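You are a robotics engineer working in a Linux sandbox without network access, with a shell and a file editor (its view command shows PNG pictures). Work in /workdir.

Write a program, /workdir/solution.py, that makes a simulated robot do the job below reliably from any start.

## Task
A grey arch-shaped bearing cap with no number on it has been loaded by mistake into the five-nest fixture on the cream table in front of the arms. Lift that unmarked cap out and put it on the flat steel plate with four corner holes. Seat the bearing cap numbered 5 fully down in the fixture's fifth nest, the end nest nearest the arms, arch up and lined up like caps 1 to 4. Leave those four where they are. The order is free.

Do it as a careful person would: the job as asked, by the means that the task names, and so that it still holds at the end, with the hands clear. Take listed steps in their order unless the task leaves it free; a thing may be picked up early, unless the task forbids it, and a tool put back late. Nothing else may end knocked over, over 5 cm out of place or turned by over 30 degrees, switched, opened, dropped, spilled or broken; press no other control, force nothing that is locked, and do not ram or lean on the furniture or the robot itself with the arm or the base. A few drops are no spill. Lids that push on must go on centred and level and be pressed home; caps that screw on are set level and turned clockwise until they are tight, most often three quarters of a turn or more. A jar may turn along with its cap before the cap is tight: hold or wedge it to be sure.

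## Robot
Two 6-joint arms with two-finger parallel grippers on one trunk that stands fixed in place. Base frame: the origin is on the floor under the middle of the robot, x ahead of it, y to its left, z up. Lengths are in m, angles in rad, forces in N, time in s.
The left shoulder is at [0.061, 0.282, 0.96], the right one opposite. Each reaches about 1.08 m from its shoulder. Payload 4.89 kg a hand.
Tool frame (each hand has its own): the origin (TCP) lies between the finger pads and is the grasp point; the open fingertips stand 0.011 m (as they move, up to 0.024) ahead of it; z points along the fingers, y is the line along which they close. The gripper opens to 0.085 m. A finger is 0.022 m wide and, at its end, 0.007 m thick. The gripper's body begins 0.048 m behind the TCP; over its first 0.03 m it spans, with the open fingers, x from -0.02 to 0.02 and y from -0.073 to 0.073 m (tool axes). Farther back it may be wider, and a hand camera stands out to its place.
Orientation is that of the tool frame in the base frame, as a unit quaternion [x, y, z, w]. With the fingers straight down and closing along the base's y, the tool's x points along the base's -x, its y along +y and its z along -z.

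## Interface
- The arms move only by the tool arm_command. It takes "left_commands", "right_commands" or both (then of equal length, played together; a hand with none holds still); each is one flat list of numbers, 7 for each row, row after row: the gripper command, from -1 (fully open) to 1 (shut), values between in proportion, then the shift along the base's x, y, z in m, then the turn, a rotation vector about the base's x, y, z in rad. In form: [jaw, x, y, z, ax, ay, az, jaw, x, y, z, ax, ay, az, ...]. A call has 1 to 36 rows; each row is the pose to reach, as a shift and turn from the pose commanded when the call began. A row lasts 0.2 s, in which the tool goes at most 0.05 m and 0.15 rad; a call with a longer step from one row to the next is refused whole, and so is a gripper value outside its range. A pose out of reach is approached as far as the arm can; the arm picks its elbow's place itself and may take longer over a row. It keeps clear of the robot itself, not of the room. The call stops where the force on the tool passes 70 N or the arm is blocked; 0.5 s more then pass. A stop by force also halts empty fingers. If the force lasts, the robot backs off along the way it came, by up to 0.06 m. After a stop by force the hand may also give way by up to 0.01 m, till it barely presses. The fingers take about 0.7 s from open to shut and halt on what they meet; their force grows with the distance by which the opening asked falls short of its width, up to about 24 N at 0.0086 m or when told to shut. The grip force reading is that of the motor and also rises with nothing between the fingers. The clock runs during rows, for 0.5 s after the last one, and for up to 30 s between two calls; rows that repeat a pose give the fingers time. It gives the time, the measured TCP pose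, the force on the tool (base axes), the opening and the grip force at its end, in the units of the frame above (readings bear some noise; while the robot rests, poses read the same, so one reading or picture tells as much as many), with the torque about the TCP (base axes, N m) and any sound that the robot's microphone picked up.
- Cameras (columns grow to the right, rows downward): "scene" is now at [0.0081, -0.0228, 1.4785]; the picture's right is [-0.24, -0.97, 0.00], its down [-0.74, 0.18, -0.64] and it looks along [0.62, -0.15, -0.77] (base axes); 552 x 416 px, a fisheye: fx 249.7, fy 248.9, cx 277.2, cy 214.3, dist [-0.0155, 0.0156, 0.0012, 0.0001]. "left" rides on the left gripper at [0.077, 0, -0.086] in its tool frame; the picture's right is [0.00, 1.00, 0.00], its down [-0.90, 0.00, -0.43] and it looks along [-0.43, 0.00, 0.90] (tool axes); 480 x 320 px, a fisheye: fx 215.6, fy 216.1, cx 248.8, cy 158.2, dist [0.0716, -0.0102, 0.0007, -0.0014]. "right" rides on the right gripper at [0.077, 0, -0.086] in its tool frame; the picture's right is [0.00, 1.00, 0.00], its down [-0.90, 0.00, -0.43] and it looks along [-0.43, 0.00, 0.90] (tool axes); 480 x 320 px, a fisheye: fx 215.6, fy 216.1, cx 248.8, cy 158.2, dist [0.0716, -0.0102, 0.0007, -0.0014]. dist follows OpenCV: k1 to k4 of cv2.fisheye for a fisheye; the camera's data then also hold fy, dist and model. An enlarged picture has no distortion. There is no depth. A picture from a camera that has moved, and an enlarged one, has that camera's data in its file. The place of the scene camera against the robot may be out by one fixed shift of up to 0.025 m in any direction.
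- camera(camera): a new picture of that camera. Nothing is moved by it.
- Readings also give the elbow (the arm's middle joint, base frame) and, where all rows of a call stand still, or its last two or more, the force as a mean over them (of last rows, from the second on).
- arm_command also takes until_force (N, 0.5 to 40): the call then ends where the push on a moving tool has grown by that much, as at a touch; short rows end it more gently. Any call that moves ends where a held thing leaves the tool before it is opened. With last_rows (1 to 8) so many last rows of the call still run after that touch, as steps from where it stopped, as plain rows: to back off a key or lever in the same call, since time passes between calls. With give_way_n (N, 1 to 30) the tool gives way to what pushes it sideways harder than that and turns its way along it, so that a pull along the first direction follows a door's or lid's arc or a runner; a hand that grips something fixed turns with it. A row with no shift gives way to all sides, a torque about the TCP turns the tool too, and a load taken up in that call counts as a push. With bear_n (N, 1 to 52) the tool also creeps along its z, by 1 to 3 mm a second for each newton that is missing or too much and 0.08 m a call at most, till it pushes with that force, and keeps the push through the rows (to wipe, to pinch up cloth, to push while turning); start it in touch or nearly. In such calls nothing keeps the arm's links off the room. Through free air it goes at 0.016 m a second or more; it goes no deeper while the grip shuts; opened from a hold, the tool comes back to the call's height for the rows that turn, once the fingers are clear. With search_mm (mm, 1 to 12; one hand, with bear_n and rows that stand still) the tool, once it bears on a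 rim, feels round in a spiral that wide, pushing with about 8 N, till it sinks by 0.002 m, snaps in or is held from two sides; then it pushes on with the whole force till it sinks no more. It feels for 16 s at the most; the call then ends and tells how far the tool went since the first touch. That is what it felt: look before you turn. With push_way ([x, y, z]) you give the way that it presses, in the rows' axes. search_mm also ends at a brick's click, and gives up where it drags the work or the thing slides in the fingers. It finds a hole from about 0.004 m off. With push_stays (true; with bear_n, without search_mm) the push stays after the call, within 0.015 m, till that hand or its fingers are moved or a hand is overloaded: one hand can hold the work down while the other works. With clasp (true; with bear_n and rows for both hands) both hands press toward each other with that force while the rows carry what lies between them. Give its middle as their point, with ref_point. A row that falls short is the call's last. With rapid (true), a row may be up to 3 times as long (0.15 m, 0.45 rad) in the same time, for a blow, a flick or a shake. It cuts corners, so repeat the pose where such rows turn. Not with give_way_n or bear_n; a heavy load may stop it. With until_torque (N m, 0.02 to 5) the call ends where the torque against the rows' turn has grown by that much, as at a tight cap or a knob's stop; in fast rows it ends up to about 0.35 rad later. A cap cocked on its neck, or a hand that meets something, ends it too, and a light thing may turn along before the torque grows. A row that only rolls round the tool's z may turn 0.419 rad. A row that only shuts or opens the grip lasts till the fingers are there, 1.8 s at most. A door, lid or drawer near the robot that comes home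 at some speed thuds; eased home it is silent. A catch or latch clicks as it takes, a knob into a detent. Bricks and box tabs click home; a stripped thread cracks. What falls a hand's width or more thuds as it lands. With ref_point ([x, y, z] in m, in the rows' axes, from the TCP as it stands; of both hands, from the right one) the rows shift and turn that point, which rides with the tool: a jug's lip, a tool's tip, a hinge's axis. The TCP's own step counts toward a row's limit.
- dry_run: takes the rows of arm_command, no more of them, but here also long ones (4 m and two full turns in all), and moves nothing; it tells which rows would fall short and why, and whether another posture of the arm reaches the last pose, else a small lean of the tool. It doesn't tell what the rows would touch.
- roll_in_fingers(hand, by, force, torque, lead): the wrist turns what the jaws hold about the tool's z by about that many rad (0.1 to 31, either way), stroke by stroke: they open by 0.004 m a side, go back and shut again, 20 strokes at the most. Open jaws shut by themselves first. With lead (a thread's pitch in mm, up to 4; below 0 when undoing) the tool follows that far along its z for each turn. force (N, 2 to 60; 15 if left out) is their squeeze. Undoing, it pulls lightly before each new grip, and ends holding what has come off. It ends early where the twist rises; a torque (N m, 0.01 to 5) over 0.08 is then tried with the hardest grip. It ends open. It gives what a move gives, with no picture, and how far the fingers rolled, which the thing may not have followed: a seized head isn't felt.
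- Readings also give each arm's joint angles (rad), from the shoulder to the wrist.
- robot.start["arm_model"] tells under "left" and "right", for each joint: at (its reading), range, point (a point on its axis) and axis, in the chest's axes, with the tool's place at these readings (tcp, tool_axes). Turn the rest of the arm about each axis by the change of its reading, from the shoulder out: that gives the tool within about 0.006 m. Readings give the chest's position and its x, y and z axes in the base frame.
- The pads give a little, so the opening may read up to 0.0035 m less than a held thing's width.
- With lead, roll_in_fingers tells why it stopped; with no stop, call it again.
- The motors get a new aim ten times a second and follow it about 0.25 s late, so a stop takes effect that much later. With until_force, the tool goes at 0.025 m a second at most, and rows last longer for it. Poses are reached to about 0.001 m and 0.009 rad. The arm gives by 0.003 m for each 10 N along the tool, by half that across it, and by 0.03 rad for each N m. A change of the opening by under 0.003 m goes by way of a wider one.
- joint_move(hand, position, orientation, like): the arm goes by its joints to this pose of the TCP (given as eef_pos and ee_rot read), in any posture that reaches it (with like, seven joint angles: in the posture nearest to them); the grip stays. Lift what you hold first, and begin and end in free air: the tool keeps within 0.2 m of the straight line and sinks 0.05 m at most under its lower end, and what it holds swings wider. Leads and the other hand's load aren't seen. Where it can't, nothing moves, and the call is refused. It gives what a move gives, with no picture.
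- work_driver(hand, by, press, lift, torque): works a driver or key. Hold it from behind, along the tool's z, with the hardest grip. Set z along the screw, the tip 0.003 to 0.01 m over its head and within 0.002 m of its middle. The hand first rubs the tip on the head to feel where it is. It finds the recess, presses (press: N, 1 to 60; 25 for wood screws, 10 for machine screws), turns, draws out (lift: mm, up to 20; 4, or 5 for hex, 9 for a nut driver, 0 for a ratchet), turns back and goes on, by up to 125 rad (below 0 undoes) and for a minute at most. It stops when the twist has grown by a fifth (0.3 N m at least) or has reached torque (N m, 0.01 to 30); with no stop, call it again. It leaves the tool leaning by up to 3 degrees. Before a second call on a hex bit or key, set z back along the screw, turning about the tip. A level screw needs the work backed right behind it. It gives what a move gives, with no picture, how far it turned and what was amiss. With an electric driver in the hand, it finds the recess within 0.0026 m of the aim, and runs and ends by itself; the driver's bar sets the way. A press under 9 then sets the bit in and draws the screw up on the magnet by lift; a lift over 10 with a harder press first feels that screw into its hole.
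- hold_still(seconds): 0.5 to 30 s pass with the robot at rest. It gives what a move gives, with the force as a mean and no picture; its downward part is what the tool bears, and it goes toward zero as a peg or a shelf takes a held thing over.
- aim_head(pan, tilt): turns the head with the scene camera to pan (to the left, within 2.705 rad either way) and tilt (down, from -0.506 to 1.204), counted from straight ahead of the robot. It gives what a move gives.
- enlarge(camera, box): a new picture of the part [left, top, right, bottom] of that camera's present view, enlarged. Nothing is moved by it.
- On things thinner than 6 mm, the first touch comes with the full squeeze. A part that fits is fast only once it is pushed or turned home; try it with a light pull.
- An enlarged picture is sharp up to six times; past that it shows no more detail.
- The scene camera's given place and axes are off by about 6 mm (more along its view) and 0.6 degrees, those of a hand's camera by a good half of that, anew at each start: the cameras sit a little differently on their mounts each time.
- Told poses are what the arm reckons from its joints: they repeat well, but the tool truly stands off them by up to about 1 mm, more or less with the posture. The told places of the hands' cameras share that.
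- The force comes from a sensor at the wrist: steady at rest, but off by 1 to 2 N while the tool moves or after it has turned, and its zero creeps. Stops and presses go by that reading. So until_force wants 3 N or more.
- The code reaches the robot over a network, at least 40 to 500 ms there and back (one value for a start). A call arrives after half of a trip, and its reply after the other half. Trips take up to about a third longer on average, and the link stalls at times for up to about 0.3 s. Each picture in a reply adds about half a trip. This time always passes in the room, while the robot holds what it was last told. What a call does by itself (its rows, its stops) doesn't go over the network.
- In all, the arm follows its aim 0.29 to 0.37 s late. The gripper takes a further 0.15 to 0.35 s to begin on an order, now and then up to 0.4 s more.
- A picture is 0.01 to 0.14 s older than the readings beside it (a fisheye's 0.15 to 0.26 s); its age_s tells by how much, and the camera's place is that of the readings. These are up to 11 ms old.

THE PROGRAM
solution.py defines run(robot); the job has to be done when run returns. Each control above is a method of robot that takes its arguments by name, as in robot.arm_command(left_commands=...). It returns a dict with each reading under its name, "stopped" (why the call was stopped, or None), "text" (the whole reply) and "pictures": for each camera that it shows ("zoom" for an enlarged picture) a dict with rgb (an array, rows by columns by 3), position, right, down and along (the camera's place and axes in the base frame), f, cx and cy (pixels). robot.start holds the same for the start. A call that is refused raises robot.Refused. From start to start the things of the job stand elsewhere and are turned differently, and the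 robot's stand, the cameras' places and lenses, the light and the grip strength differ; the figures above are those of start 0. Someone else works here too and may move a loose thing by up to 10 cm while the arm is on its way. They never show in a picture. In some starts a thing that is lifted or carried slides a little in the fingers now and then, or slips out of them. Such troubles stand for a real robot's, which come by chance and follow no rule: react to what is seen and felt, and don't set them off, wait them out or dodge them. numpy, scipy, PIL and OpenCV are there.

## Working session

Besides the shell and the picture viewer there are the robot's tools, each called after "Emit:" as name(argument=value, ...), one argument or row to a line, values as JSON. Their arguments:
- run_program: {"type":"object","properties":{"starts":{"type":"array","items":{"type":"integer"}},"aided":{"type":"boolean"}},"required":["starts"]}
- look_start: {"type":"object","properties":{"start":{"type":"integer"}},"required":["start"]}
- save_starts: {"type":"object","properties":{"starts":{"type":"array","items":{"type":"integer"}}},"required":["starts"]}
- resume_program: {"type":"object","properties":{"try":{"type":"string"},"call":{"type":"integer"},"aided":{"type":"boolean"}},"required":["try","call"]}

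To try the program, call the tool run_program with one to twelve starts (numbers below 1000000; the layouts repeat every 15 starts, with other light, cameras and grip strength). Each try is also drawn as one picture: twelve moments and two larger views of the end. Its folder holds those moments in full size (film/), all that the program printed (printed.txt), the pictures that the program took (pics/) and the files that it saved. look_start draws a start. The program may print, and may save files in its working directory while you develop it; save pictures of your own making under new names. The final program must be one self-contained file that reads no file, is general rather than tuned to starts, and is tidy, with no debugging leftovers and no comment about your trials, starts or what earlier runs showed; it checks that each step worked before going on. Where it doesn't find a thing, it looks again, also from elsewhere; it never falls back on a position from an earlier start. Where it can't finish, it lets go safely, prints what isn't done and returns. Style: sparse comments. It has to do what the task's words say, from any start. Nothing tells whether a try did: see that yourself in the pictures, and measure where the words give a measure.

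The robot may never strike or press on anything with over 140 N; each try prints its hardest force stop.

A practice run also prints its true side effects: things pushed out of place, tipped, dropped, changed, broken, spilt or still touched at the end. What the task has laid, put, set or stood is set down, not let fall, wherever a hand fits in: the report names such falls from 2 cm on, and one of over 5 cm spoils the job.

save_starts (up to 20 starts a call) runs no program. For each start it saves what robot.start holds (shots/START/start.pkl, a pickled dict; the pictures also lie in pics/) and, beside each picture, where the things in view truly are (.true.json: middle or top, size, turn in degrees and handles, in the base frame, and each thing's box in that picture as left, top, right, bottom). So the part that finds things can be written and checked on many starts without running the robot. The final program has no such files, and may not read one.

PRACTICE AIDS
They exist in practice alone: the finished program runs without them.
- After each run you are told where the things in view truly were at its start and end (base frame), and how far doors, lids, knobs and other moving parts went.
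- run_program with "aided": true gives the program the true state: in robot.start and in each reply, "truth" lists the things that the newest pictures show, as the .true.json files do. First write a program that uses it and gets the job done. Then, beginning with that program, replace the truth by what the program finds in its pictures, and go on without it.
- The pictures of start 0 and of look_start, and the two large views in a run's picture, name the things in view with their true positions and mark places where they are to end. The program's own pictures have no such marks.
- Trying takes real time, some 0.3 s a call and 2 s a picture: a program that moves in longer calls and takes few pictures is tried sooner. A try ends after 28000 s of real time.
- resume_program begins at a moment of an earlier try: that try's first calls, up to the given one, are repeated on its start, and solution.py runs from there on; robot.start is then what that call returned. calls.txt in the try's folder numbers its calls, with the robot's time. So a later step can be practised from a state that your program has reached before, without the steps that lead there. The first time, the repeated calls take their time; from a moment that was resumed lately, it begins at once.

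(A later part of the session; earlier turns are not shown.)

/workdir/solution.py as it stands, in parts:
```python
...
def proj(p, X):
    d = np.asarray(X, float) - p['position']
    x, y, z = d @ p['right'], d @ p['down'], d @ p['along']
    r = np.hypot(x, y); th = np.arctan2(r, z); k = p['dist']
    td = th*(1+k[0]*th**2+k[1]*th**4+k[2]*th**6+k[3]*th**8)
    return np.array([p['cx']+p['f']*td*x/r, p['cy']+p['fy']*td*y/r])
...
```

View /workdir/runs/003_start1/film.png

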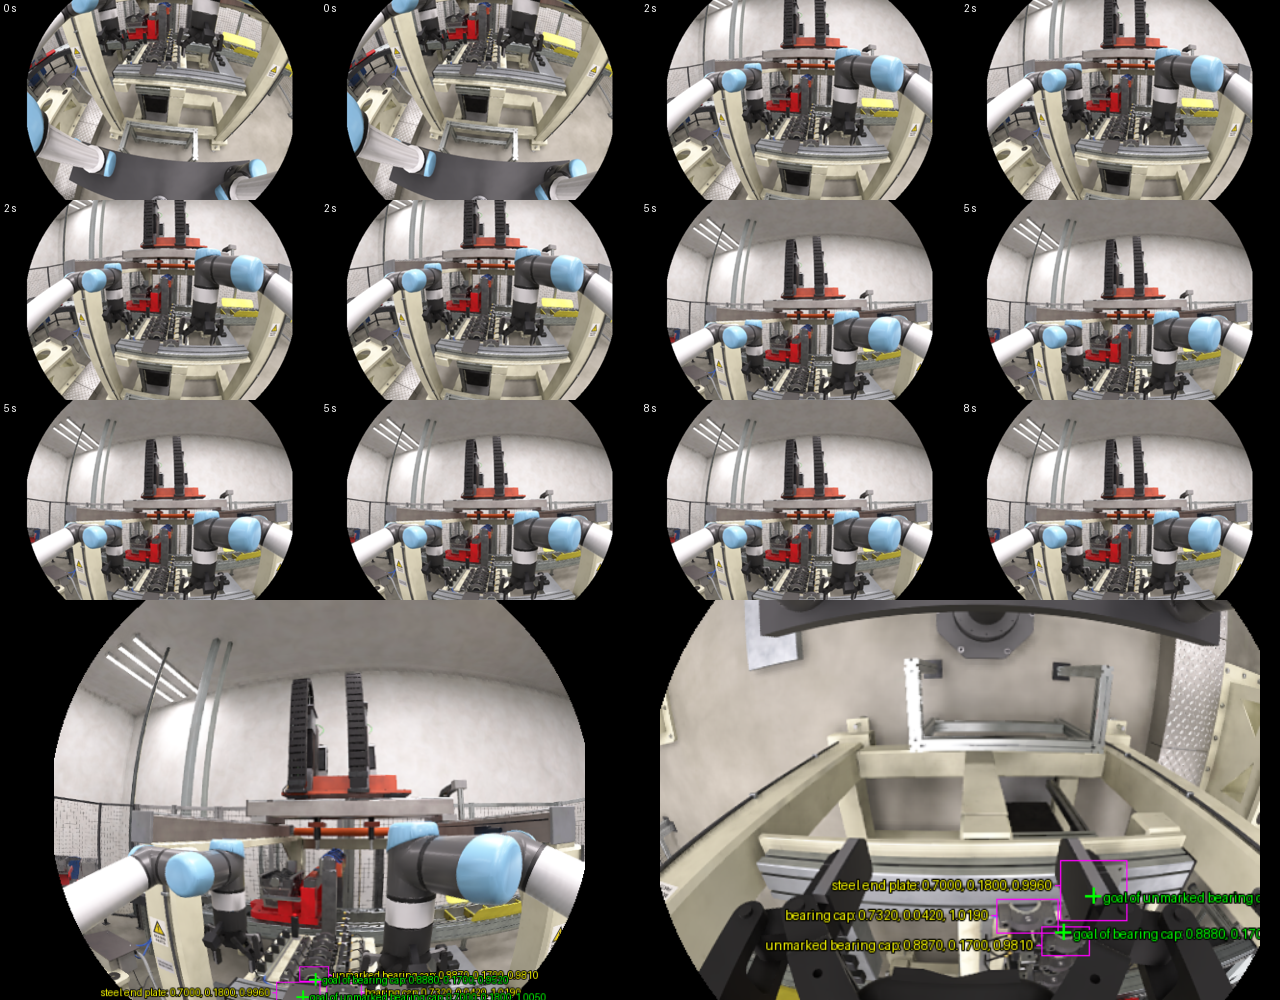

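View /workdir/runs/003_start1/pics/003_zoom.png

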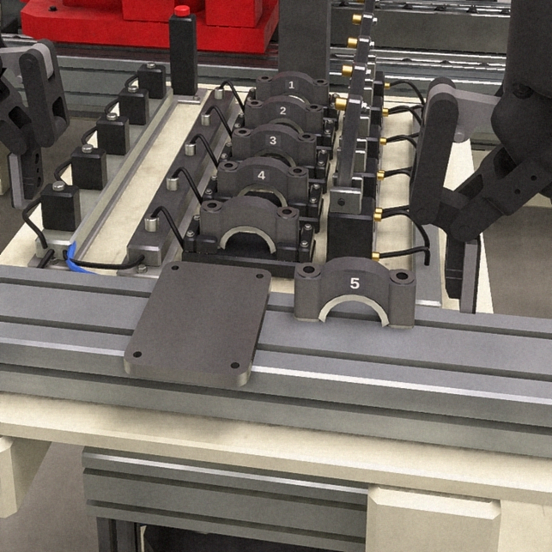

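View /workdir/runs/003_start1/pics/004_zoom.png

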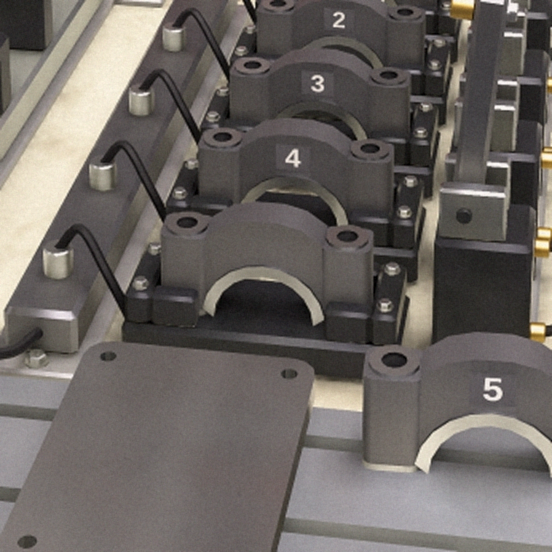

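View /workdir/runs/003_start1/pics/005_zoom.png

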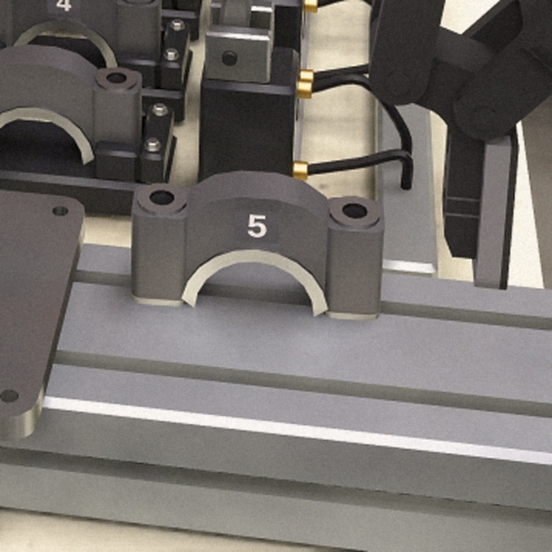

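View /workdir/runs/003_start1/pics/002_scene.png

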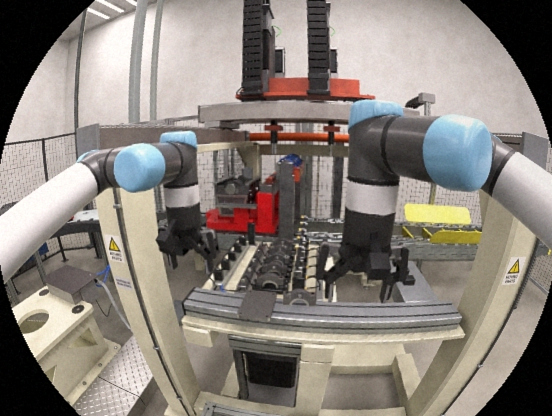

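```bash
mkdir -p /workdir/dev; cd /workdir; cat > dev/util.py <<'EOF'
import numpy as np, json, cv2, pickle
from scipy.spatial.transform import Rotation as Rot
from scipy.optimize import least_squares
def load(path):
    path=path.replace('.png','')
    p={k:(np.array(v) if isinstance(v,list) else v) for k,v in json.load(open(path+'.json')).items()}
    p['rgb']=cv2.imread(path+'.png')[:,:,::-1].copy()
    return p
def proj(p,X):
    d=np.asarray(X,float)-p['position']
    x,y,z=d@p['right'],d@p['down'],d@p['along']
    if 'dist' in p:
        r=np.hypot(x,y)+1e-12; th=np.arctan2(r,z); k=p['dist']
        s=th*(1+k[0]*th**2+k[1]*th**4+k[2]*th**6+k[3]*th**8)/r
    else: s=1/z
    return np.stack([p['cx']+p['f']*s*x,p['cy']+p.get('fy',p['f'])*s*y],-1)
def ray(p,uv):
    uv=np.asarray(uv,float)
    x=(uv[...,0]-p['cx'])/p['f']; y=(uv[...,1]-p['cy'])/p.get('fy',p['f'])
    if 'dist' in p:
        td=np.hypot(x,y)+1e-12; th=td.copy(); k=p['dist']
        for _ in range(20): th=td/(1+k[0]*th**2+k[1]*th**4+k[2]*th**6+k[3]*th**8)
        x,y,z=np.sin(th)*x/td,np.sin(th)*y/td,np.cos(th)
    else: z=np.ones_like(x)
    d=x[...,None]*p['right']+y[...,None]*p['down']+z[...,None]*p['along']
    return d/np.linalg.norm(d,axis=-1,keepdims=True)
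def onplane(p,uv,val,ax=2):
    d=ray(p,uv); t=(val-p['position'][ax])/d[...,ax]
    return p['position']+t[...,None]*d
def tri(obs):
    A=np.zeros((3,3)); b=np.zeros(3)
    for p,uv in obs:
        d=ray(p,uv); M=np.eye(3)-np.outer(d,d); A+=M; b+=M@p['position']
    return np.linalg.solve(A,b)
def fk(m,q):
    R=np.eye(3); t=np.zeros(3); pts=[]
    for i in range(7):
        a=np.array(m['axis'][i]); p=np.array(m['point'][i])
        pts.append(R@p+t+[0,0,.96])
        Ri=Rot.from_rotvec(a*(q[i]-m['at'][i])).as_matrix()
        t=t+R@(p-Ri@p); R=R@Ri
    return R@np.array(m['tcp'])+t+[0,0,.96], R@np.array(m['tool_axes']).T, np.array(pts)
def ik(m,P,Rm,q0=None):
    q0=np.array(m['at'] if q0 is None else q0); lo,hi=np.array(m['range']).T
    def f(q):
        p,R,_=fk(m,q); return np.r_[p-P,0.3*Rot.from_matrix(R@Rm.T).as_rotvec()]
    s=least_squares(f,q0,bounds=(lo-1e-6,hi+1e-6)); return s.x,np.linalg.norm(s.fun)
def grip_R(yaw,lean):
    z=np.array([0,-np.sin(lean),-np.cos(lean)]); x=np.array([0,-np.cos(lean),np.sin(lean)])
    return Rot.from_euler('z',yaw).as_matrix()@np.c_[x,np.cross(z,x),z]
def ortho(p,origin,ax_u,ax_v,w,h,res):
    U,V=np.meshgrid((np.arange(w)-w//2)*res,(np.arange(h)-h//2)*res)
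    X=np.array(origin)+U[...,None]*np.array(ax_u)+V[...,None]*np.array(ax_v)
    uv=proj(p,X).astype(np.float32)
    return cv2.remap(p['rgb'],uv[...,0],uv[...,1],cv2.INTER_CUBIC)
def save(n,im): cv2.imwrite(n,im[:,:,::-1] if im.ndim==3 else im)
def sheet(ims,cols,size=None):
    if size: ims=[cv2.resize(i,None,fx=size/max(i.shape[:2]),fy=size/max(i.shape[:2]),interpolation=cv2.INTER_AREA) for i in ims]
    H=max(i.shape[0] for i in ims); W=max(i.shape[1] for i in ims); rows=-(-len(ims)//cols)
    out=np.zeros((rows*H,cols*W,3),np.uint8)
    for k,i in enumerate(ims): out[k//cols*H:k//cols*H+i.shape[0],k%cols*W:k%cols*W+i.shape[1]]=i if i.ndim==3 else i[...,None]
    return out
EOF
cat > dev/a.py <<'EOF'
from util import *
np.set_printoptions(precision=3,suppress=True)
d=pickle.load(open('../shots/0/start.pkl','rb')); m=d['arm_model']['left']
for y in (0.12,0.17):
  for lean in (0,15,25,35,45):
    for z in (1.0,1.03,1.07,1.12):
        q,e=ik(m,[0.8875,y,z],grip_R(0,np.radians(lean)))
        print(y,lean,z,q,round(e,4),fk(m,q)[2][4])
p=d['pictures']['left']; s=d['pictures']['scene']
save('t.png',sheet([cv2.resize(p['rgb'],None,fx=2.2,fy=2.2,interpolation=cv2.INTER_CUBIC),cv2.resize(load('../runs/003_start1/pics/002_scene')['rgb'][80:],None,fx=2,fy=2,interpolation=cv2.INTER_CUBIC)],1))
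EOF
cd dev; python3 a.py
```

```text
0.12 0 1.0 [0.193 1.07  0.    0.312 1.403 1.568 1.764] 0.0096 [0.802 0.268 1.237]
0.12 0 1.03 [0.192 1.062 0.    0.258 1.354 1.566 1.763] 0.0153 [0.796 0.27  1.264]
0.12 0 1.07 [0.189 1.037 0.    0.216 1.31  1.563 1.761] 0.0257 [0.784 0.274 1.298]
0.12 0 1.12 [0.186 0.996 0.    0.191 1.277 1.558 1.758] 0.0413 [0.766 0.28  1.338]
0.12 15 1.0 [0.122 0.999 0.    0.471 1.509 1.31  1.699] 0.0024 [0.801 0.322 1.229]
0.12 15 1.03 [0.122 1.    0.    0.397 1.442 1.309 1.7  ] 0.0055 [0.797 0.323 1.258]
0.12 15 1.07 [0.12  0.991 0.    0.322 1.374 1.305 1.702] 0.013 [0.788 0.325 1.293]
0.12 15 1.12 [0.116 0.959 0.    0.274 1.326 1.298 1.707] 0.0271 [0.772 0.33  1.334]
0.12 25 1.0 [0.076 0.956 0.    0.588 1.582 1.135 1.656] 0.0009 [0.796 0.357 1.215]
0.12 25 1.03 [0.076 0.955 0.    0.517 1.514 1.134 1.657] 0.0027 [0.794 0.357 1.244]
0.12 25 1.07 [0.074 0.943 0.    0.446 1.445 1.131 1.662] 0.0088 [0.787 0.359 1.28 ]
0.12 25 1.12 [0.071 0.931 0.    0.355 1.366 1.125 1.669] 0.0191 [0.775 0.362 1.323]
0.12 35 1.0 [0.033 0.93  0.    0.688 1.641 0.96  1.611] 0.0002 [0.792 0.389 1.196]
0.12 35 1.03 [0.033 0.927 0.    0.617 1.568 0.96  1.611] 0.0005 [0.791 0.389 1.226]
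0.12 35 1.07 [0.032 0.933 0.    0.506 1.466 0.959 1.613] 0.0019 [0.789 0.389 1.265]
0.12 35 1.12 [0.03  0.948 0.    0.358 1.347 0.956 1.62 ] 0.0075 [0.783 0.391 1.311]
0.12 45 1.0 [-0.006  0.917  0.     0.772  1.684  0.785  1.562] 0.0 [0.787 0.417 1.172]
0.12 45 1.03 [-0.006  0.908  0.     0.713  1.615  0.785  1.562] 0.0001 [0.787 0.417 1.202]
0.12 45 1.07 [-0.006  0.906  0.     0.614  1.516  0.785  1.563] 0.0004 [0.786 0.418 1.241]
0.12 45 1.12 [-0.007  0.925  0.     0.454  1.379  0.784  1.566] 0.002 [0.784 0.418 1.29 ]
0.17 0 1.0 [0.137 1.015 0.    0.412 1.436 1.57  1.708] 0.004 [0.801 0.311 1.24 ]
0.17 0 1.03 [0.136 1.015 0.    0.341 1.374 1.568 1.707] 0.0081 [0.796 0.312 1.268]
0.17 0 1.07 [0.134 0.997 0.    0.284 1.319 1.565 1.705] 0.0174 [0.785 0.315 1.303]
0.17 0 1.12 [0.13  0.962 0.    0.242 1.276 1.561 1.702] 0.0325 [0.768 0.32  1.343]
0.17 15 1.0 [0.064 0.95  0.    0.559 1.527 1.309 1.637] 0.0008 [0.795 0.366 1.232]
0.17 15 1.03 [0.063 0.956 0.    0.473 1.45  1.309 1.638] 0.0022 [0.793 0.366 1.261]
0.17 15 1.07 [0.062 0.966 0.    0.355 1.353 1.306 1.639] 0.0067 [0.788 0.368 1.298]
0.17 15 1.12 [0.059 0.966 0.    0.241 1.264 1.301 1.643] 0.0181 [0.774 0.371 1.341]
0.17 25 1.0 [0.016 0.918 0.    0.652 1.578 1.134 1.589] 0.0002 [0.789 0.401 1.218]
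0.17 25 1.03 [0.016 0.921 0.    0.571 1.501 1.134 1.59 ] 0.0006 [0.789 0.401 1.248]
0.17 25 1.07 [0.016 0.936 0.    0.441 1.391 1.133 1.591] 0.0023 [0.787 0.401 1.287]
0.17 25 1.12 [0.014 0.958 0.    0.279 1.267 1.129 1.596] 0.0096 [0.778 0.403 1.332]
0.17 35 1.0 [-0.028  0.9    0.     0.733  1.613  0.96   1.537] 0.0 [0.784 0.433 1.2  ]
0.17 35 1.03 [-0.028  0.896  0.     0.662  1.54   0.96   1.537] 0.0001 [0.784 0.433 1.23 ]
0.17 35 1.07 [-0.028  0.905  0.     0.544  1.431  0.96   1.538] 0.0006 [0.783 0.433 1.27 ]
0.17 35 1.12 [-0.029  0.935  0.     0.363  1.289  0.958  1.542] 0.0038 [0.779 0.434 1.318]
0.17 45 1.0 [-0.067  0.895  0.     0.799  1.627  0.788  1.476] 0.0 [0.779 0.461 1.178]
0.17 45 1.03 [-0.067  0.886  0.     0.739  1.558  0.788  1.476] 0.0 [0.779 0.461 1.208]
0.17 45 1.07 [-0.067  0.885  0.     0.638  1.457  0.788  1.477] 0.0001 [0.779 0.461 1.248]
0.17 45 1.12 [-0.067  0.906  0.     0.472  1.314  0.787  1.478] 0.001 [0.778 0.461 1.297]
```

View /workdir/dev/t.png

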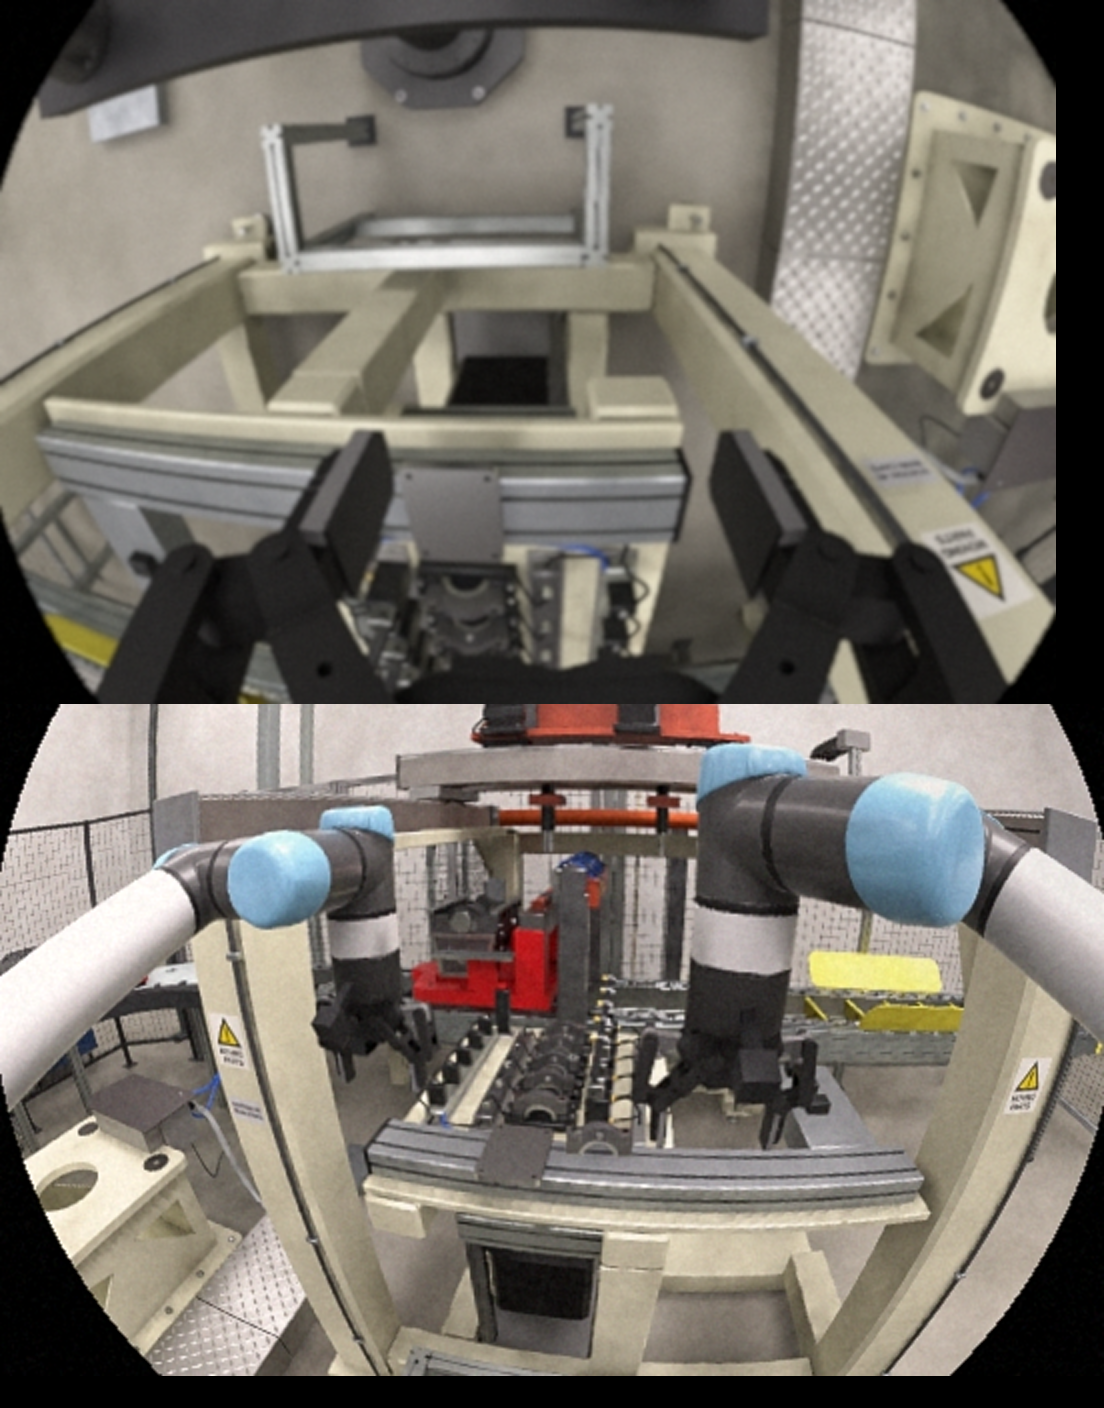

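```bash
cd /workdir/dev; python3 - <<'EOF'
import re
s=open('util.py').read()
s=s.replace("s=least_squares(f,q0,bounds=(lo-1e-6,hi+1e-6)); return","lo[2]=-9; hi[2]=9; s=least_squares(f,q0,bounds=(lo-1e-6,hi+1e-6)); return").replace("0.3*Rot.from_matrix(R@Rm.T).as_rotvec()]","0.3*Rot.from_matrix(R@Rm.T).as_rotvec(),q[2]]")
open('util.py','w').write(s)
EOF
cat > a.py <<'EOF'
from util import *
np.set_printoptions(precision=3,suppress=True)
d=pickle.load(open('../shots/0/start.pkl','rb')); m=d['arm_model']['left']
for y in (0.12,0.17):
  for lean in (0,15,25,35):
    for z in (1.0,1.03,1.07,1.1):
        q,e=ik(m,[0.8875,y,z],grip_R(0,np.radians(lean)))
        print(y,lean,z,round(q[3],2),round(e,4),fk(m,q)[2][4])
p=d['pictures']['left']; s=load('../runs/003_start1/pics/002_scene')
S=lambda u,v:(s,(u/2,(v-704)/2+80)); L=lambda u,v:(p,(u/2.2,v/2.2))
X=tri([L(978,570),S(231,1045)]); print('sign',X)
print('label',tri([L(895,470),S(248,1108)]))
print('edge',onplane(*L(880,510),X[0],0),onplane(*S(262,1080),X[0],0))
print('rail end',onplane(*L(690,475),.99),onplane(*L(683,540),.99),onplane(*S(365,1150),.99),onplane(*S(390,1120),.99),onplane(*S(920,1178),.99),onplane(*S(900,1150),.99))
z=load('../runs/003_start1/pics/004_zoom')
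for h in (0.99,0.995,1.0): print(h,onplane(z,[[186,222],[348,236],[221,137],[371,148],[251,65],[389,75]],h).ravel())
print(onplane(z,[[108,356],[290,374],[27,542]],1.002))
z=load('../runs/003_start1/pics/005_zoom')
print(onplane(z,[[400,v] for v in (278,300,313,388,402,432,445)],.99))
EOF
python3 a.py
```

```text
0.12 0 1.0 0.03 0.0023 [0.811 0.265 1.241]
0.12 0 1.03 0.03 0.0104 [0.802 0.268 1.267]
0.12 0 1.07 0.03 0.0222 [0.788 0.273 1.3  ]
0.12 0 1.1 0.03 0.0318 [0.777 0.276 1.324]
0.12 15 1.0 0.44 0.0 [0.804 0.321 1.23 ]
0.12 15 1.03 0.29 0.0 [0.804 0.321 1.26 ]
0.12 15 1.07 0.03 0.0053 [0.798 0.323 1.297]
0.12 15 1.1 0.03 0.0149 [0.786 0.326 1.322]
0.12 25 1.0 0.58 0.0 [0.798 0.356 1.216]
0.12 25 1.03 0.48 0.0 [0.798 0.356 1.246]
0.12 25 1.07 0.28 0.0 [0.798 0.356 1.286]
0.12 25 1.1 0.03 0.0033 [0.794 0.357 1.314]
0.12 35 1.0 0.69 0.0 [0.792 0.389 1.196]
0.12 35 1.03 0.61 0.0 [0.792 0.389 1.226]
0.12 35 1.07 0.48 0.0 [0.792 0.389 1.266]
0.12 35 1.1 0.33 0.0 [0.792 0.389 1.296]
0.17 0 1.0 0.34 0.0 [0.806 0.31  1.242]
0.17 0 1.03 0.1 0.0 [0.806 0.31  1.272]
0.17 0 1.07 0.03 0.0114 [0.792 0.313 1.306]
0.17 0 1.1 0.03 0.0212 [0.781 0.316 1.33 ]
0.17 15 1.0 0.55 0.0 [0.796 0.366 1.232]
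0.17 15 1.03 0.44 0.0 [0.796 0.366 1.262]
0.17 15 1.07 0.19 0.0 [0.796 0.366 1.302]
0.17 15 1.1 0.03 0.007 [0.787 0.368 1.328]
0.17 25 1.0 0.65 0.0 [0.79  0.401 1.219]
0.17 25 1.03 0.56 0.0 [0.79  0.401 1.249]
0.17 25 1.07 0.4 0.0 [0.79  0.401 1.289]
0.17 25 1.1 0.19 0.0 [0.79  0.401 1.319]
0.17 35 1.0 0.73 0.0 [0.784 0.433 1.2  ]
0.17 35 1.03 0.66 0.0 [0.784 0.433 1.23 ]
0.17 35 1.07 0.54 0.0 [0.784 0.433 1.27 ]
0.17 35 1.1 0.41 0.0 [0.784 0.433 1.3  ]
sign [0.632 0.702 1.189]
label [0.51  0.556 1.156]
edge [0.632 0.637 1.086] [0.632 0.64  1.129]
rail end [0.646 0.448 0.99 ] [0.754 0.458 0.99 ] [0.666 0.462 0.99 ] [0.771 0.459 0.99 ] [ 0.66  -0.552  0.99 ] [ 0.75  -0.549  0.99 ]
0.99 [0.923 0.226 0.99  0.922 0.135 0.99  1.019 0.225 0.99  1.02  0.134 0.99
 1.116 0.225 0.99  1.115 0.134 0.99 ]
0.995 [0.915 0.224 0.995 0.914 0.134 0.995 1.01  0.224 0.995 1.011 0.133 0.995
 1.106 0.223 0.995 1.106 0.133 0.995]
1.0 [0.907 0.222 1.    0.906 0.133 1.    1.002 0.222 1.    1.002 0.132 1.
 1.096 0.221 1.    1.096 0.132 1.   ]
[[0.78  0.232 1.002]
 [0.779 0.143 1.002]
 [0.651 0.233 1.002]]
[[ 0.769 -0.021  0.99 ]
 [ 0.753 -0.021  0.99 ]
 [ 0.744 -0.021  0.99 ]
 [ 0.694 -0.02   0.99 ]
 [ 0.686 -0.02   0.99 ]
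 [ 0.668 -0.019  0.99 ]
 [ 0.66  -0.019  0.99 ]]
```

```bash
cd /workdir; cat > dev/explore_head.py <<'EOF'
import numpy as np, cv2
from scipy.spatial.transform import Rotation as Rot
np.set_printoptions(precision=4,suppress=True)
LEAN=np.radians(25.5)
def proj(p,X):
    d=np.asarray(X,float)-p['position']
    x,y,z=d@p['right'],d@p['down'],d@p['along']
    if 'dist' in p:
        r=np.hypot(x,y)+1e-12; th=np.arctan2(r,z); k=p['dist']
        s=th*(1+k[0]*th**2+k[1]*th**4+k[2]*th**6+k[3]*th**8)/r
    else: s=1/z
    return np.stack([p['cx']+p['f']*s*x,p['cy']+p.get('fy',p['f'])*s*y],-1)
def grip_R(yaw,lean=LEAN):
    z=np.array([0,-np.sin(lean),-np.cos(lean)]); x=np.array([0,-np.cos(lean),np.sin(lean)])
    return Rot.from_euler('z',yaw).as_matrix()@np.c_[x,np.cross(z,x),z]
class Arm:
    def __init__(s,robot,hand):
        s.robot=robot; s.hand=hand; s.r=robot.start; s.jaw=-1
    @property
    def P(s): return np.array(s.r[s.hand+'_eef_pos'])
    @property
    def R(s): return Rot.from_quat(s.r[s.hand+'_ee_rot']).as_matrix()
    def go(s,P=None,R=None,w=None,step=0.035,**kw):
        if w is not None: s.jaw=1-2*w/0.085
        d=np.zeros(3) if P is None else np.array(P)-s.P
        a=np.zeros(3) if R is None else Rot.from_matrix(R@s.R.T).as_rotvec()
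        n=int(max(1,np.ceil(np.linalg.norm(d)/step),np.ceil(np.linalg.norm(a)/0.12)))
        n=min(n,36)
        rows=[float(v) for i in range(1,n+1) for v in (s.jaw,*(d*i/n),*(a*i/n))]
        s.r=r=s.robot.arm_command(**{s.hand+'_commands':rows},**kw)
        h=s.hand
        print(r['time_s'],'to',None if P is None else np.array(P),'at',s.P,'F',r[h+'_force'],'T',r[h+'_ft_torque'],'w',r[h+'_width'],r[h+'_grasp_force'],r['stopped'],list(r['pictures']),[l for l in r['text'].split('\n') if not l.startswith(('left_','right_','chest','head','time'))])
        return r
    def shot(s,zoom=None):
        p=s.robot.camera(camera=s.hand)['pictures'][s.hand]
        if zoom: s.robot.enlarge(camera=s.hand,box=zoom)
        return p
def scene_zoom(robot,X,h):
    if not hasattr(scene_zoom,'p'): scene_zoom.p=robot.camera(camera='scene')['pictures']['scene']
    u,v=proj(scene_zoom.p,X)
    return robot.enlarge(camera='scene',box=[int(u-h),int(v-h),int(u+h),int(v+h)])
EOF
cat dev/explore_head.py > solution.py; cat >> solution.py <<'EOF'
def run(robot):
    T={t['name']:t for t in robot.start['truth']}
    nest=np.array(T['fifth gantry nest']['top'])-[.0005,0,0]; plate=np.array(T['steel end plate']['centre'])
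    robot.aim_head(pan=0.12,tilt=0.6)
    scene_zoom(robot,nest+[-.1,-.06,.04],60)
    a=Arm(robot,'left')
    c=np.array(T['bearing cap']['centre']); yaw=np.radians((T['bearing cap']['yaw']+90)%180-90)
    a.go([.72,.13,1.2],grip_R(0)); a.shot()
    a.go([c[0],c[1],1.11],grip_R(yaw)); a.shot([150,70,350,270])
    a.go([plate[0],plate[1],1.11],grip_R(0)); a.shot([130,70,370,310])
    a.go(nest+[0,0,.11],grip_R(0)); a.shot([130,70,370,310])
    a.go(w=.05); a.shot()
    a.go(nest+[0,0,.05],grip_R(0),until_force=8); a.shot()
    a.go(w=0); a.shot([130,70,370,310]); scene_zoom(robot,nest+[0,0,.04],35)
    a.go(nest+[0,0,.115],grip_R(0),step=.01); a.shot([130,70,370,310]); scene_zoom(robot,nest+[0,0,.06],35)
    a.go([plate[0],plate[1],nest[2]+.115],grip_R(0),step=.02); a.shot()
    a.go([plate[0],plate[1],1.002+.046],grip_R(0),step=.003,until_force=4); a.shot()
    a.go(w=.06)
    a.go([plate[0],plate[1],1.11],grip_R(0)); a.shot()
    a.go([.8,nest[1],1.11],w=.085)
    a.go(nest+[0,0,.11],grip_R(0)); a.shot([130,70,370,310])
    r=scene_zoom(robot,nest+[0,0,.02],30)
    a.go([.8,nest[1],1.11])
    r=scene_zoom(robot,nest+[-.1,-.06,.04],60)
    T={t['name']:t for t in r['truth']}
    c=np.array(T['bearing cap']['centre']); yaw=np.radians((T['bearing cap']['yaw']+90)%180-90)
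    a.go([c[0],c[1],1.11],grip_R(yaw),w=.06)
    a.go([c[0],c[1],1.04],grip_R(yaw),until_force=8); a.shot()
    a.go(w=0); a.shot()
    a.go([c[0],c[1],1.07],grip_R(yaw),step=.01); a.shot()
    a.go([c[0],c[1],1.035],grip_R(yaw),until_force=4)
    a.go(w=.06)
    a.go([c[0],c[1],1.12],grip_R(yaw))
EOF
```

```text
(no output)
```

Emit:
run_program(
  starts=[5],
  aided=true,
)

```text
start 5: the program ran to its end; ended at 64 s after 50 calls; force stops 0; side effects: none; picture: runs/004_start5/film.png
truly, at the start (base frame, m): unmarked bearing cap middle [0.887, 0.12, 0.981], turned 180.0 degrees; steel end plate middle [0.7, 0.13, 0.996], turned 180.0 degrees; bearing cap middle [0.731, -0.036, 1.019], turned 163.0 degrees; fifth gantry nest top [0.888, 0.12, 0.952], turned 180.0 degrees
truly, at the end (base frame, m): unmarked bearing cap middle [0.7, 0.13, 1.031], turned 180.0 degrees; steel end plate middle [0.7, 0.13, 0.996], turned 180.0 degrees; bearing cap middle [0.731, -0.036, 1.019], turned 163.0 degrees; fifth gantry nest top [0.888, 0.12, 0.952], turned 180.0 degrees; fifth air clamp middle [0.888, 0.01, 1.086], turned to 95.0 degrees (shut 0.0, open 95.0); fourth air clamp middle [0.981, 0.01, 1.086], turned to 95.0 degrees (shut 0.0, open 95.0); bearing cap middle [0.981, 0.12, 0.981], turned 180.0 degrees; third air clamp middle [1.074, 0.01, 1.086], turned to 95.0 degrees (shut 0.0, open 95.0); bearing cap middle [1.074, 0.12, 0.981], turned 180.0 degrees; second air clamp middle [1.167, 0.01, 1.086], turned to 95.0 degrees (shut 0.0, open 95.0); bearing cap middle [1.167, 0.12, 0.981], turned 180.0 degrees; first air clamp middle [1.26, 0.01, 1.086], turned to 95.0 degrees (shut 0.0, open 95.0); bearing cap middle [1.26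, 0.119, 0.981], turned 180.0 degrees
truly, parts that move: fifth air clamp turns from 0 (shut) to 95 (open) degrees: 95 at the start, 95 to 95 on the way, 95 at the end; fourth air clamp turns from 0 (shut) to 95 (open) degrees: 95 at the start, 95 to 95 on the way, 95 at the end; third air clamp turns from 0 (shut) to 95 (open) degrees: 95 at the start, 95 to 95 on the way, 95 at the end; second air clamp turns from 0 (shut) to 95 (open) degrees: 95 at the start, 95 to 95 on the way, 95 at the end; first air clamp turns from 0 (shut) to 95 (open) degrees: 95 at the start, 95 to 95 on the way, 95 at the end
1 0.1205 1.1102] F [-0.1, -0.1, 0.4] T [0.01, -0.03, 0.01] w 0.0851 0.1 None [] ["left joints allow a turn about the tool's z of: [4.712, -1.396]"]
47.2 to [0.8875 0.12   1.062 ] at [0.8878 0.1195 1.0617] F [0.4, 0.2, -0.2] T [-0.04, 0.02, -0.04] w 0.0851 0.0 None [] ["left joints allow a turn about the tool's z of: [4.712, -1.396]"]
50.8 to [0.8  0.12 1.11] at [0.8    0.1202 1.1109] F [0.0, -0.2, 0.3] T [0.01, -0.01, -0.01] w 0.0851 0.0 None [] ["left joints allow a turn about the tool's z of: [4.712, -1.396]"]
53.1 to [1.167 0.12  1.11 ] at [0.8796 0.1201 1.1092] F [0.1, 0.0, 0.2] T [0.0, 0.01, -0.02] w 0.0605 0.0 None [] ['left hand out of reach, approached as far as the arm can: row 3 (row 3: joint 3 at its end (1 is at the shoulder); short by 0.021 m and 0.0 rad)', "left joints allow a turn about the tool's z of: [4.712, -1.396]"]
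54.3 to [1.167 0.12  1.04 ] at [0.8813 0.1204 1.1086] F [0.0, 0.1, 0.2] T [0.0, 0.0, 0.03] w 0.0605 0.0 None [] ['left hand out of reach, approached as far as the arm can: row 1 (row 1: joint 3 at its end (1 is at the shoulder); short by 0.031 m and 0.0 rad)', "left joints allow a turn about the tool's z of: [4.712, -1.396]"]
57.1 to None at [0.8812 0.1204 1.1086] F [-0.1, 0.2, 0.2] T [-0.02, 0.0, 0.04] w 0.0 17.5 None [] ["left joints allow a turn about the tool's z of: [4.712, -1.396]"]
58.9 to [1.167 0.12  1.07 ] at [0.8829 0.1208 1.1076] F [-0.3, -0.1, 0.1] T [0.01, -0.01, 0.04] w 0.0 17.4 None [] ['left hand out of reach, approached as far as the arm can: row 1 (row 1: joint 3 at its end (1 is at the shoulder); short by 0.008 m and 0.0 rad)', "left joints allow a turn about the tool's z of: [4.712, -1.396]"]
60.7 to [1.167 0.12  1.035] at [0.8845 0.1211 1.1063] F [-0.2, -0.2, 0.1] T [0.04, -0.03, 0.02] w 0.0 18.2 None [] ['left hand out of reach, approached as far as the arm can: row 1 (row 1: joint 3 at its end (1 is at the shoulder); short by 0.031 m and 0.0 rad)', "left joints allow a turn about the tool's z of: [4.712, -1.396]"]
62.6 to None at [0.8844 0.1211 1.1062] F [0.2, -0.4, 0.2] T [0.07, 0.01, -0.01] w 0.06 0.2 None [] ["left joints allow a turn about the tool's z of: [4.712, -1.396]"]
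63.8 to [1.167 0.12  1.12 ] at [0.8859 0.1213 1.1062] F [-0.1, 0.0, 0.1] T [0.0, -0.03, -0.01] w 0.06 0.0 None [] ['left hand out of reach, approached as far as the arm can: row 1 (row 1: joint 3 at its end (1 is at the shoulder); short by 0.03 m and 0.0 rad)', "left joints allow a turn about the tool's z of: [4.712, -1.396]"]
```

```bash
cd /workdir; sed 's/\["left joints.*//' runs/004_start5/printed.txt | head -13; ls runs/004_start5/pics/*.png | xargs -n1 basename | tr '\n' ' '; cd dev; cat > sh.py <<'EOF'
import sys,glob
from util import *
run=glob.glob(f'../runs/{sys.argv[1]}_*')[0]; cols=int(sys.argv[2]); size=int(sys.argv[3])
fs=[f for a in sys.argv[4:] for f in sorted(glob.glob(f'{run}/pics/*{a}*.png'))]
ims=[]
for f in fs:
    im=cv2.imread(f)[:,:,::-1].copy(); cv2.putText(im,f.split('/')[-1][:-4],(5,18),0,.6,(255,255,0),2); ims.append(im)
save('t.png',sheet(ims,cols,size or None))
EOF
python3 sh.py 004 3 0 left
```

```text
6.4 to [0.72 0.13 1.2 ] at [0.7199 0.1299 1.2   ] F [0.0, -1.4, -1.3] T [0.15, -0.02, -0.06] w 0.0851 0.0 None [] 
9.4 to [ 0.731 -0.036  1.11 ] at [ 0.7303 -0.0355  1.1096] F [0.4, -1.0, -0.8] T [0.14, 0.07, -0.09] w 0.0851 0.2 None [] 
12.8 to [0.7  0.13 1.11] at [0.7007 0.1301 1.1104] F [0.3, -1.5, -1.0] T [0.2, 0.04, -0.07] w 0.0851 0.0 None [] 
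16.1 to [0.8875 0.12   1.062 ] at [0.8875 0.1193 1.0626] F [-0.1, -1.5, -1.0] T [0.17, -0.01, -0.06] w 0.0851 0.0 None [] 
19.4 to None at [0.8875 0.1195 1.0622] F [0.3, -1.1, -1.2] T [0.11, 0.05, -0.11] w 0.0504 0.1 None [] 
23.4 to [0.8875 0.12   1.002 ] at [0.887  0.1202 1.002 ] F [0.1, 0.1, 0.3] T [0.03, 0.01, 0.02] w 0.0504 0.0 None [] 
26.8 to None at [0.8871 0.12   1.0019] F [1.1, -0.5, 0.7] T [0.05, 0.02, 0.02] w 0.0239 22.7 None [] 
31.1 to [0.8875 0.12   1.067 ] at [0.888  0.1206 1.066 ] F [0.5, -0.2, -5.8] T [0.05, 0.04, 0.0] w 0.0239 22.9 None [] 
36.2 to [0.7   0.13  1.067] at [0.6994 0.1298 1.0677] F [-0.5, -0.1, -5.9] T [0.03, -0.03, 0.03] w 0.0239 22.8 None [] 
39.3 to [0.7   0.13  1.048] at [0.6999 0.1299 1.0515] F [0.1, 0.0, -5.6] T [0.01, -0.02, 0.0] w 0.0239 22.6 stopped in row 7 (left hand): the force on the tool changed by as much as was asked; the commanded pose now lies on the row's line, as far along as the tool got [] 
41.7 to None at [0.7    0.1298 1.0517] F [0.4, 0.3, 0.1] T [-0.05, 0.01, -0.04] w 0.0596 0.0 None [] 
43.2 to [0.7  0.13 1.11] at [0.6998 0.1299 1.1098] F [0.4, 0.1, 0.1] T [-0.04, 0.05, -0.03] w 0.0596 0.2 None [] 
45.4 to [0.8  0.12 1.11] at [0.8001 0.1205 1.1102] F [-0.1, -0.1, 0.4] T [0.01, -0.03, 0.01] w 0.0851 0.1 None [] 
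000_left.png 000_right.png 000_scene.png 002_scene.png 003_zoom.png 005_left.png 008_left.png 009_zoom.png 012_left.png 013_zoom.png 015_left.png 016_zoom.png 019_left.png 021_left.png 024_left.png 025_zoom.png 026_zoom.png 028_left.png 029_zoom.png 031_zoom.png 033_left.png 036_left.png 039_left.png 043_left.png 044_zoom.png 045_zoom.png 048_zoom.png 051_left.png 054_left.png 056_left.png 
```

View /workdir/dev/t.png

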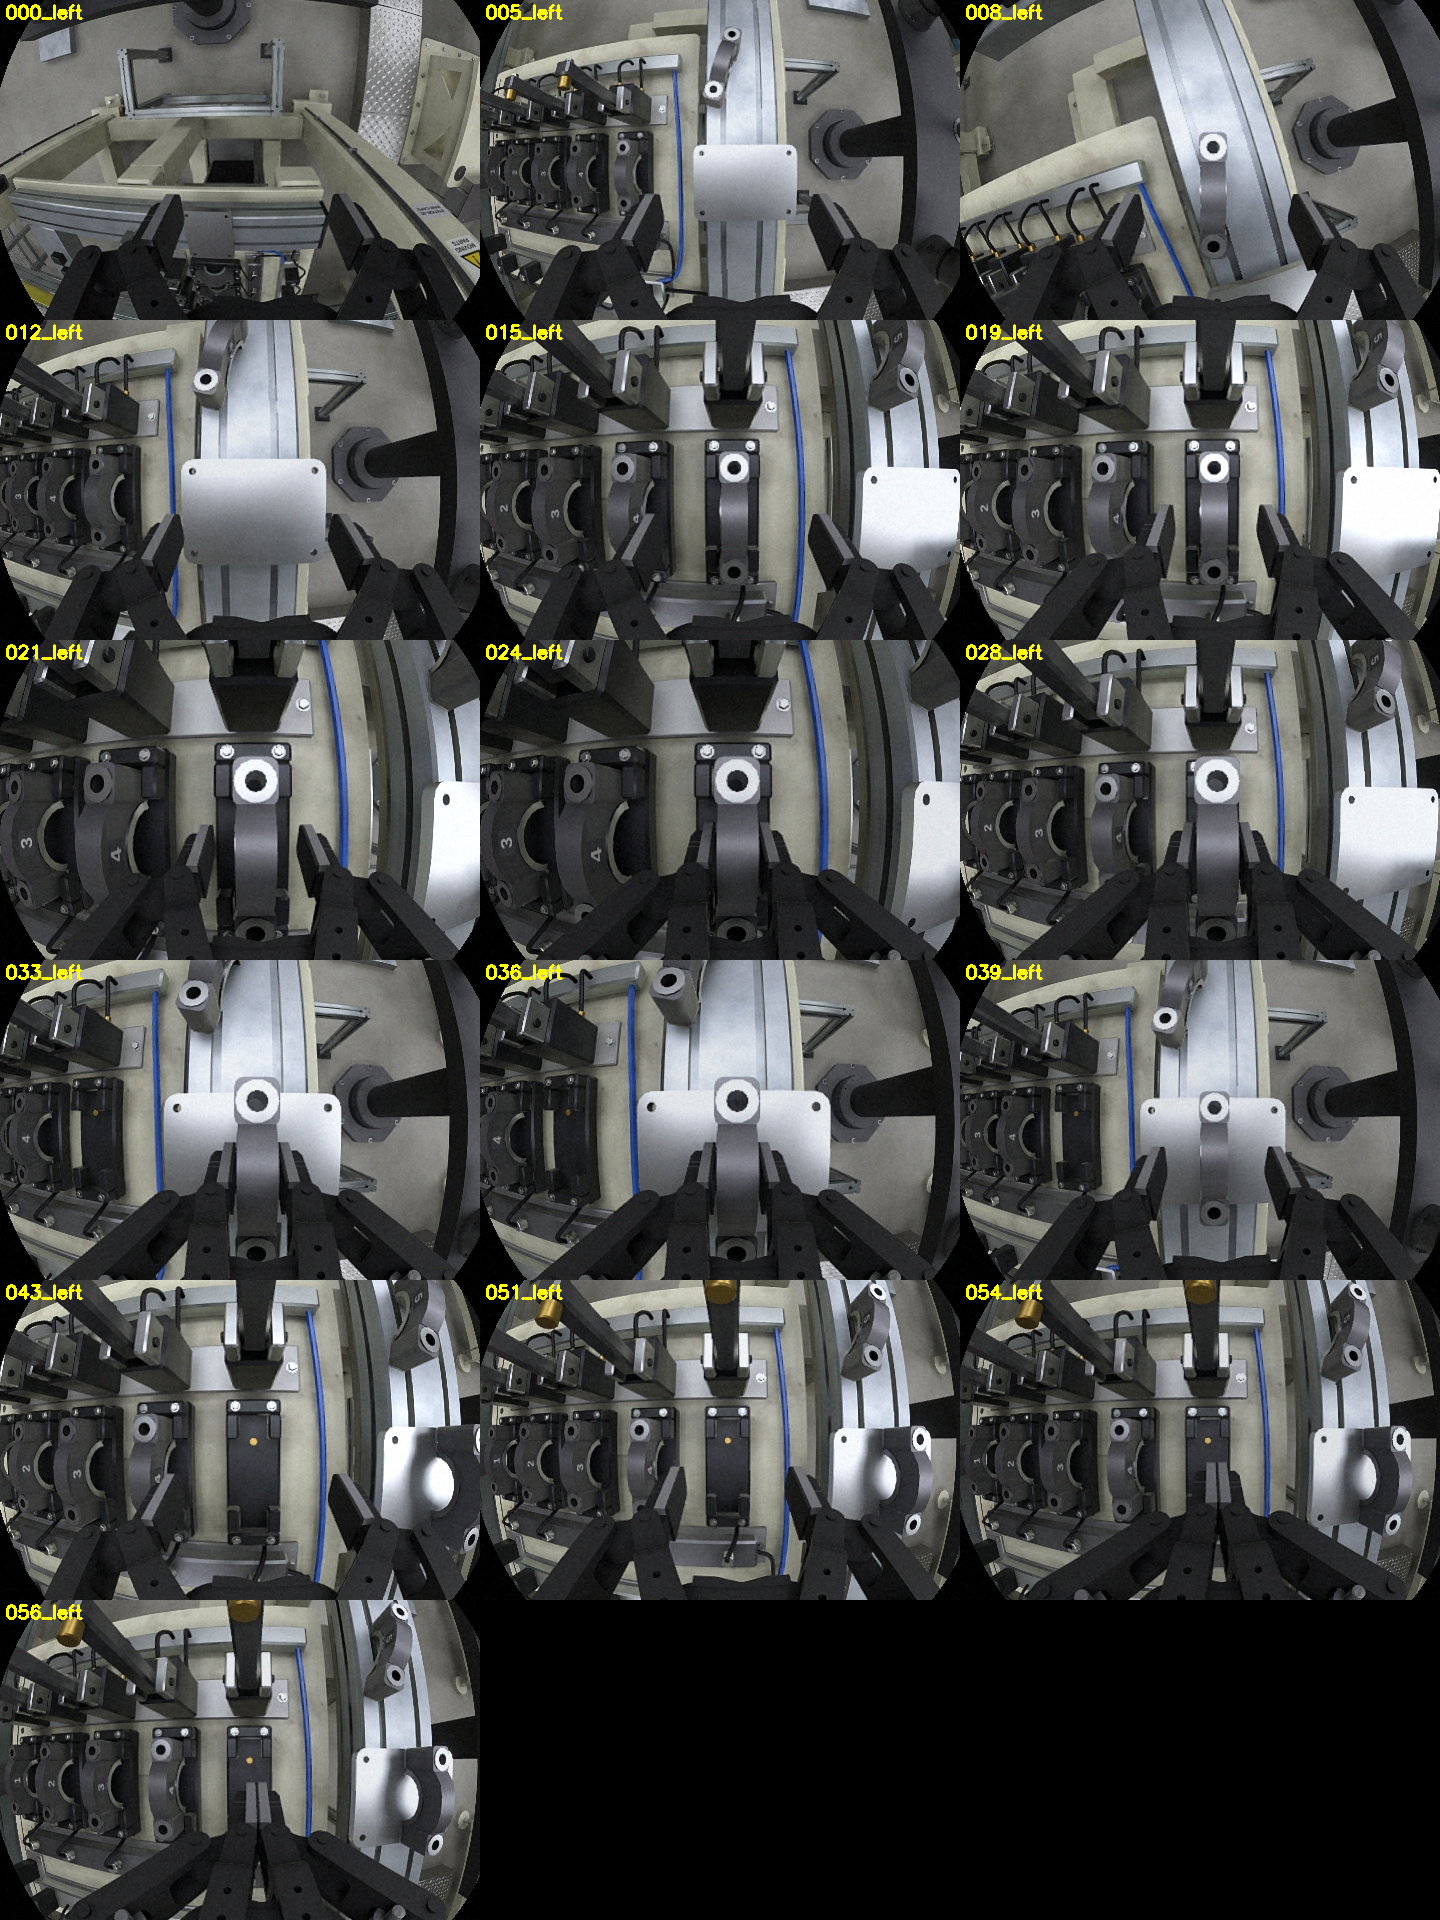

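```bash
cd /workdir/dev; python3 sh.py 004 3 0 003_zoom 009_zoom 016_zoom 025_zoom 044_zoom 045_zoom 026_zoom 031_zoom 048_zoom; cat ../runs/004_start5/pics/{015_left,016_zoom}.json
```

```text
{"position": [0.8879, 0.0865, 1.1722], "right": [-1.0, -0.0017, 0.0042], "down": [-0.0017, 1.0, 0.0053], "along": [-0.0042, 0.0053, -1.0], "f": 215.6, "cx": 248.8, "cy": 158.2, "fy": 216.1, "dist": [0.0716, -0.0102, 0.0007, -0.0014], "model": "fisheye", "age_s": 0.173}{"position": [0.8878, 0.0867, 1.1723], "right": [-1.0, -0.0018, 0.0039], "down": [-0.0018, 1.0, 0.0052], "along": [-0.0039, 0.0052, -1.0], "f": 335.2, "cx": 236.9, "cy": 166.8, "age_s": 0.185}
```

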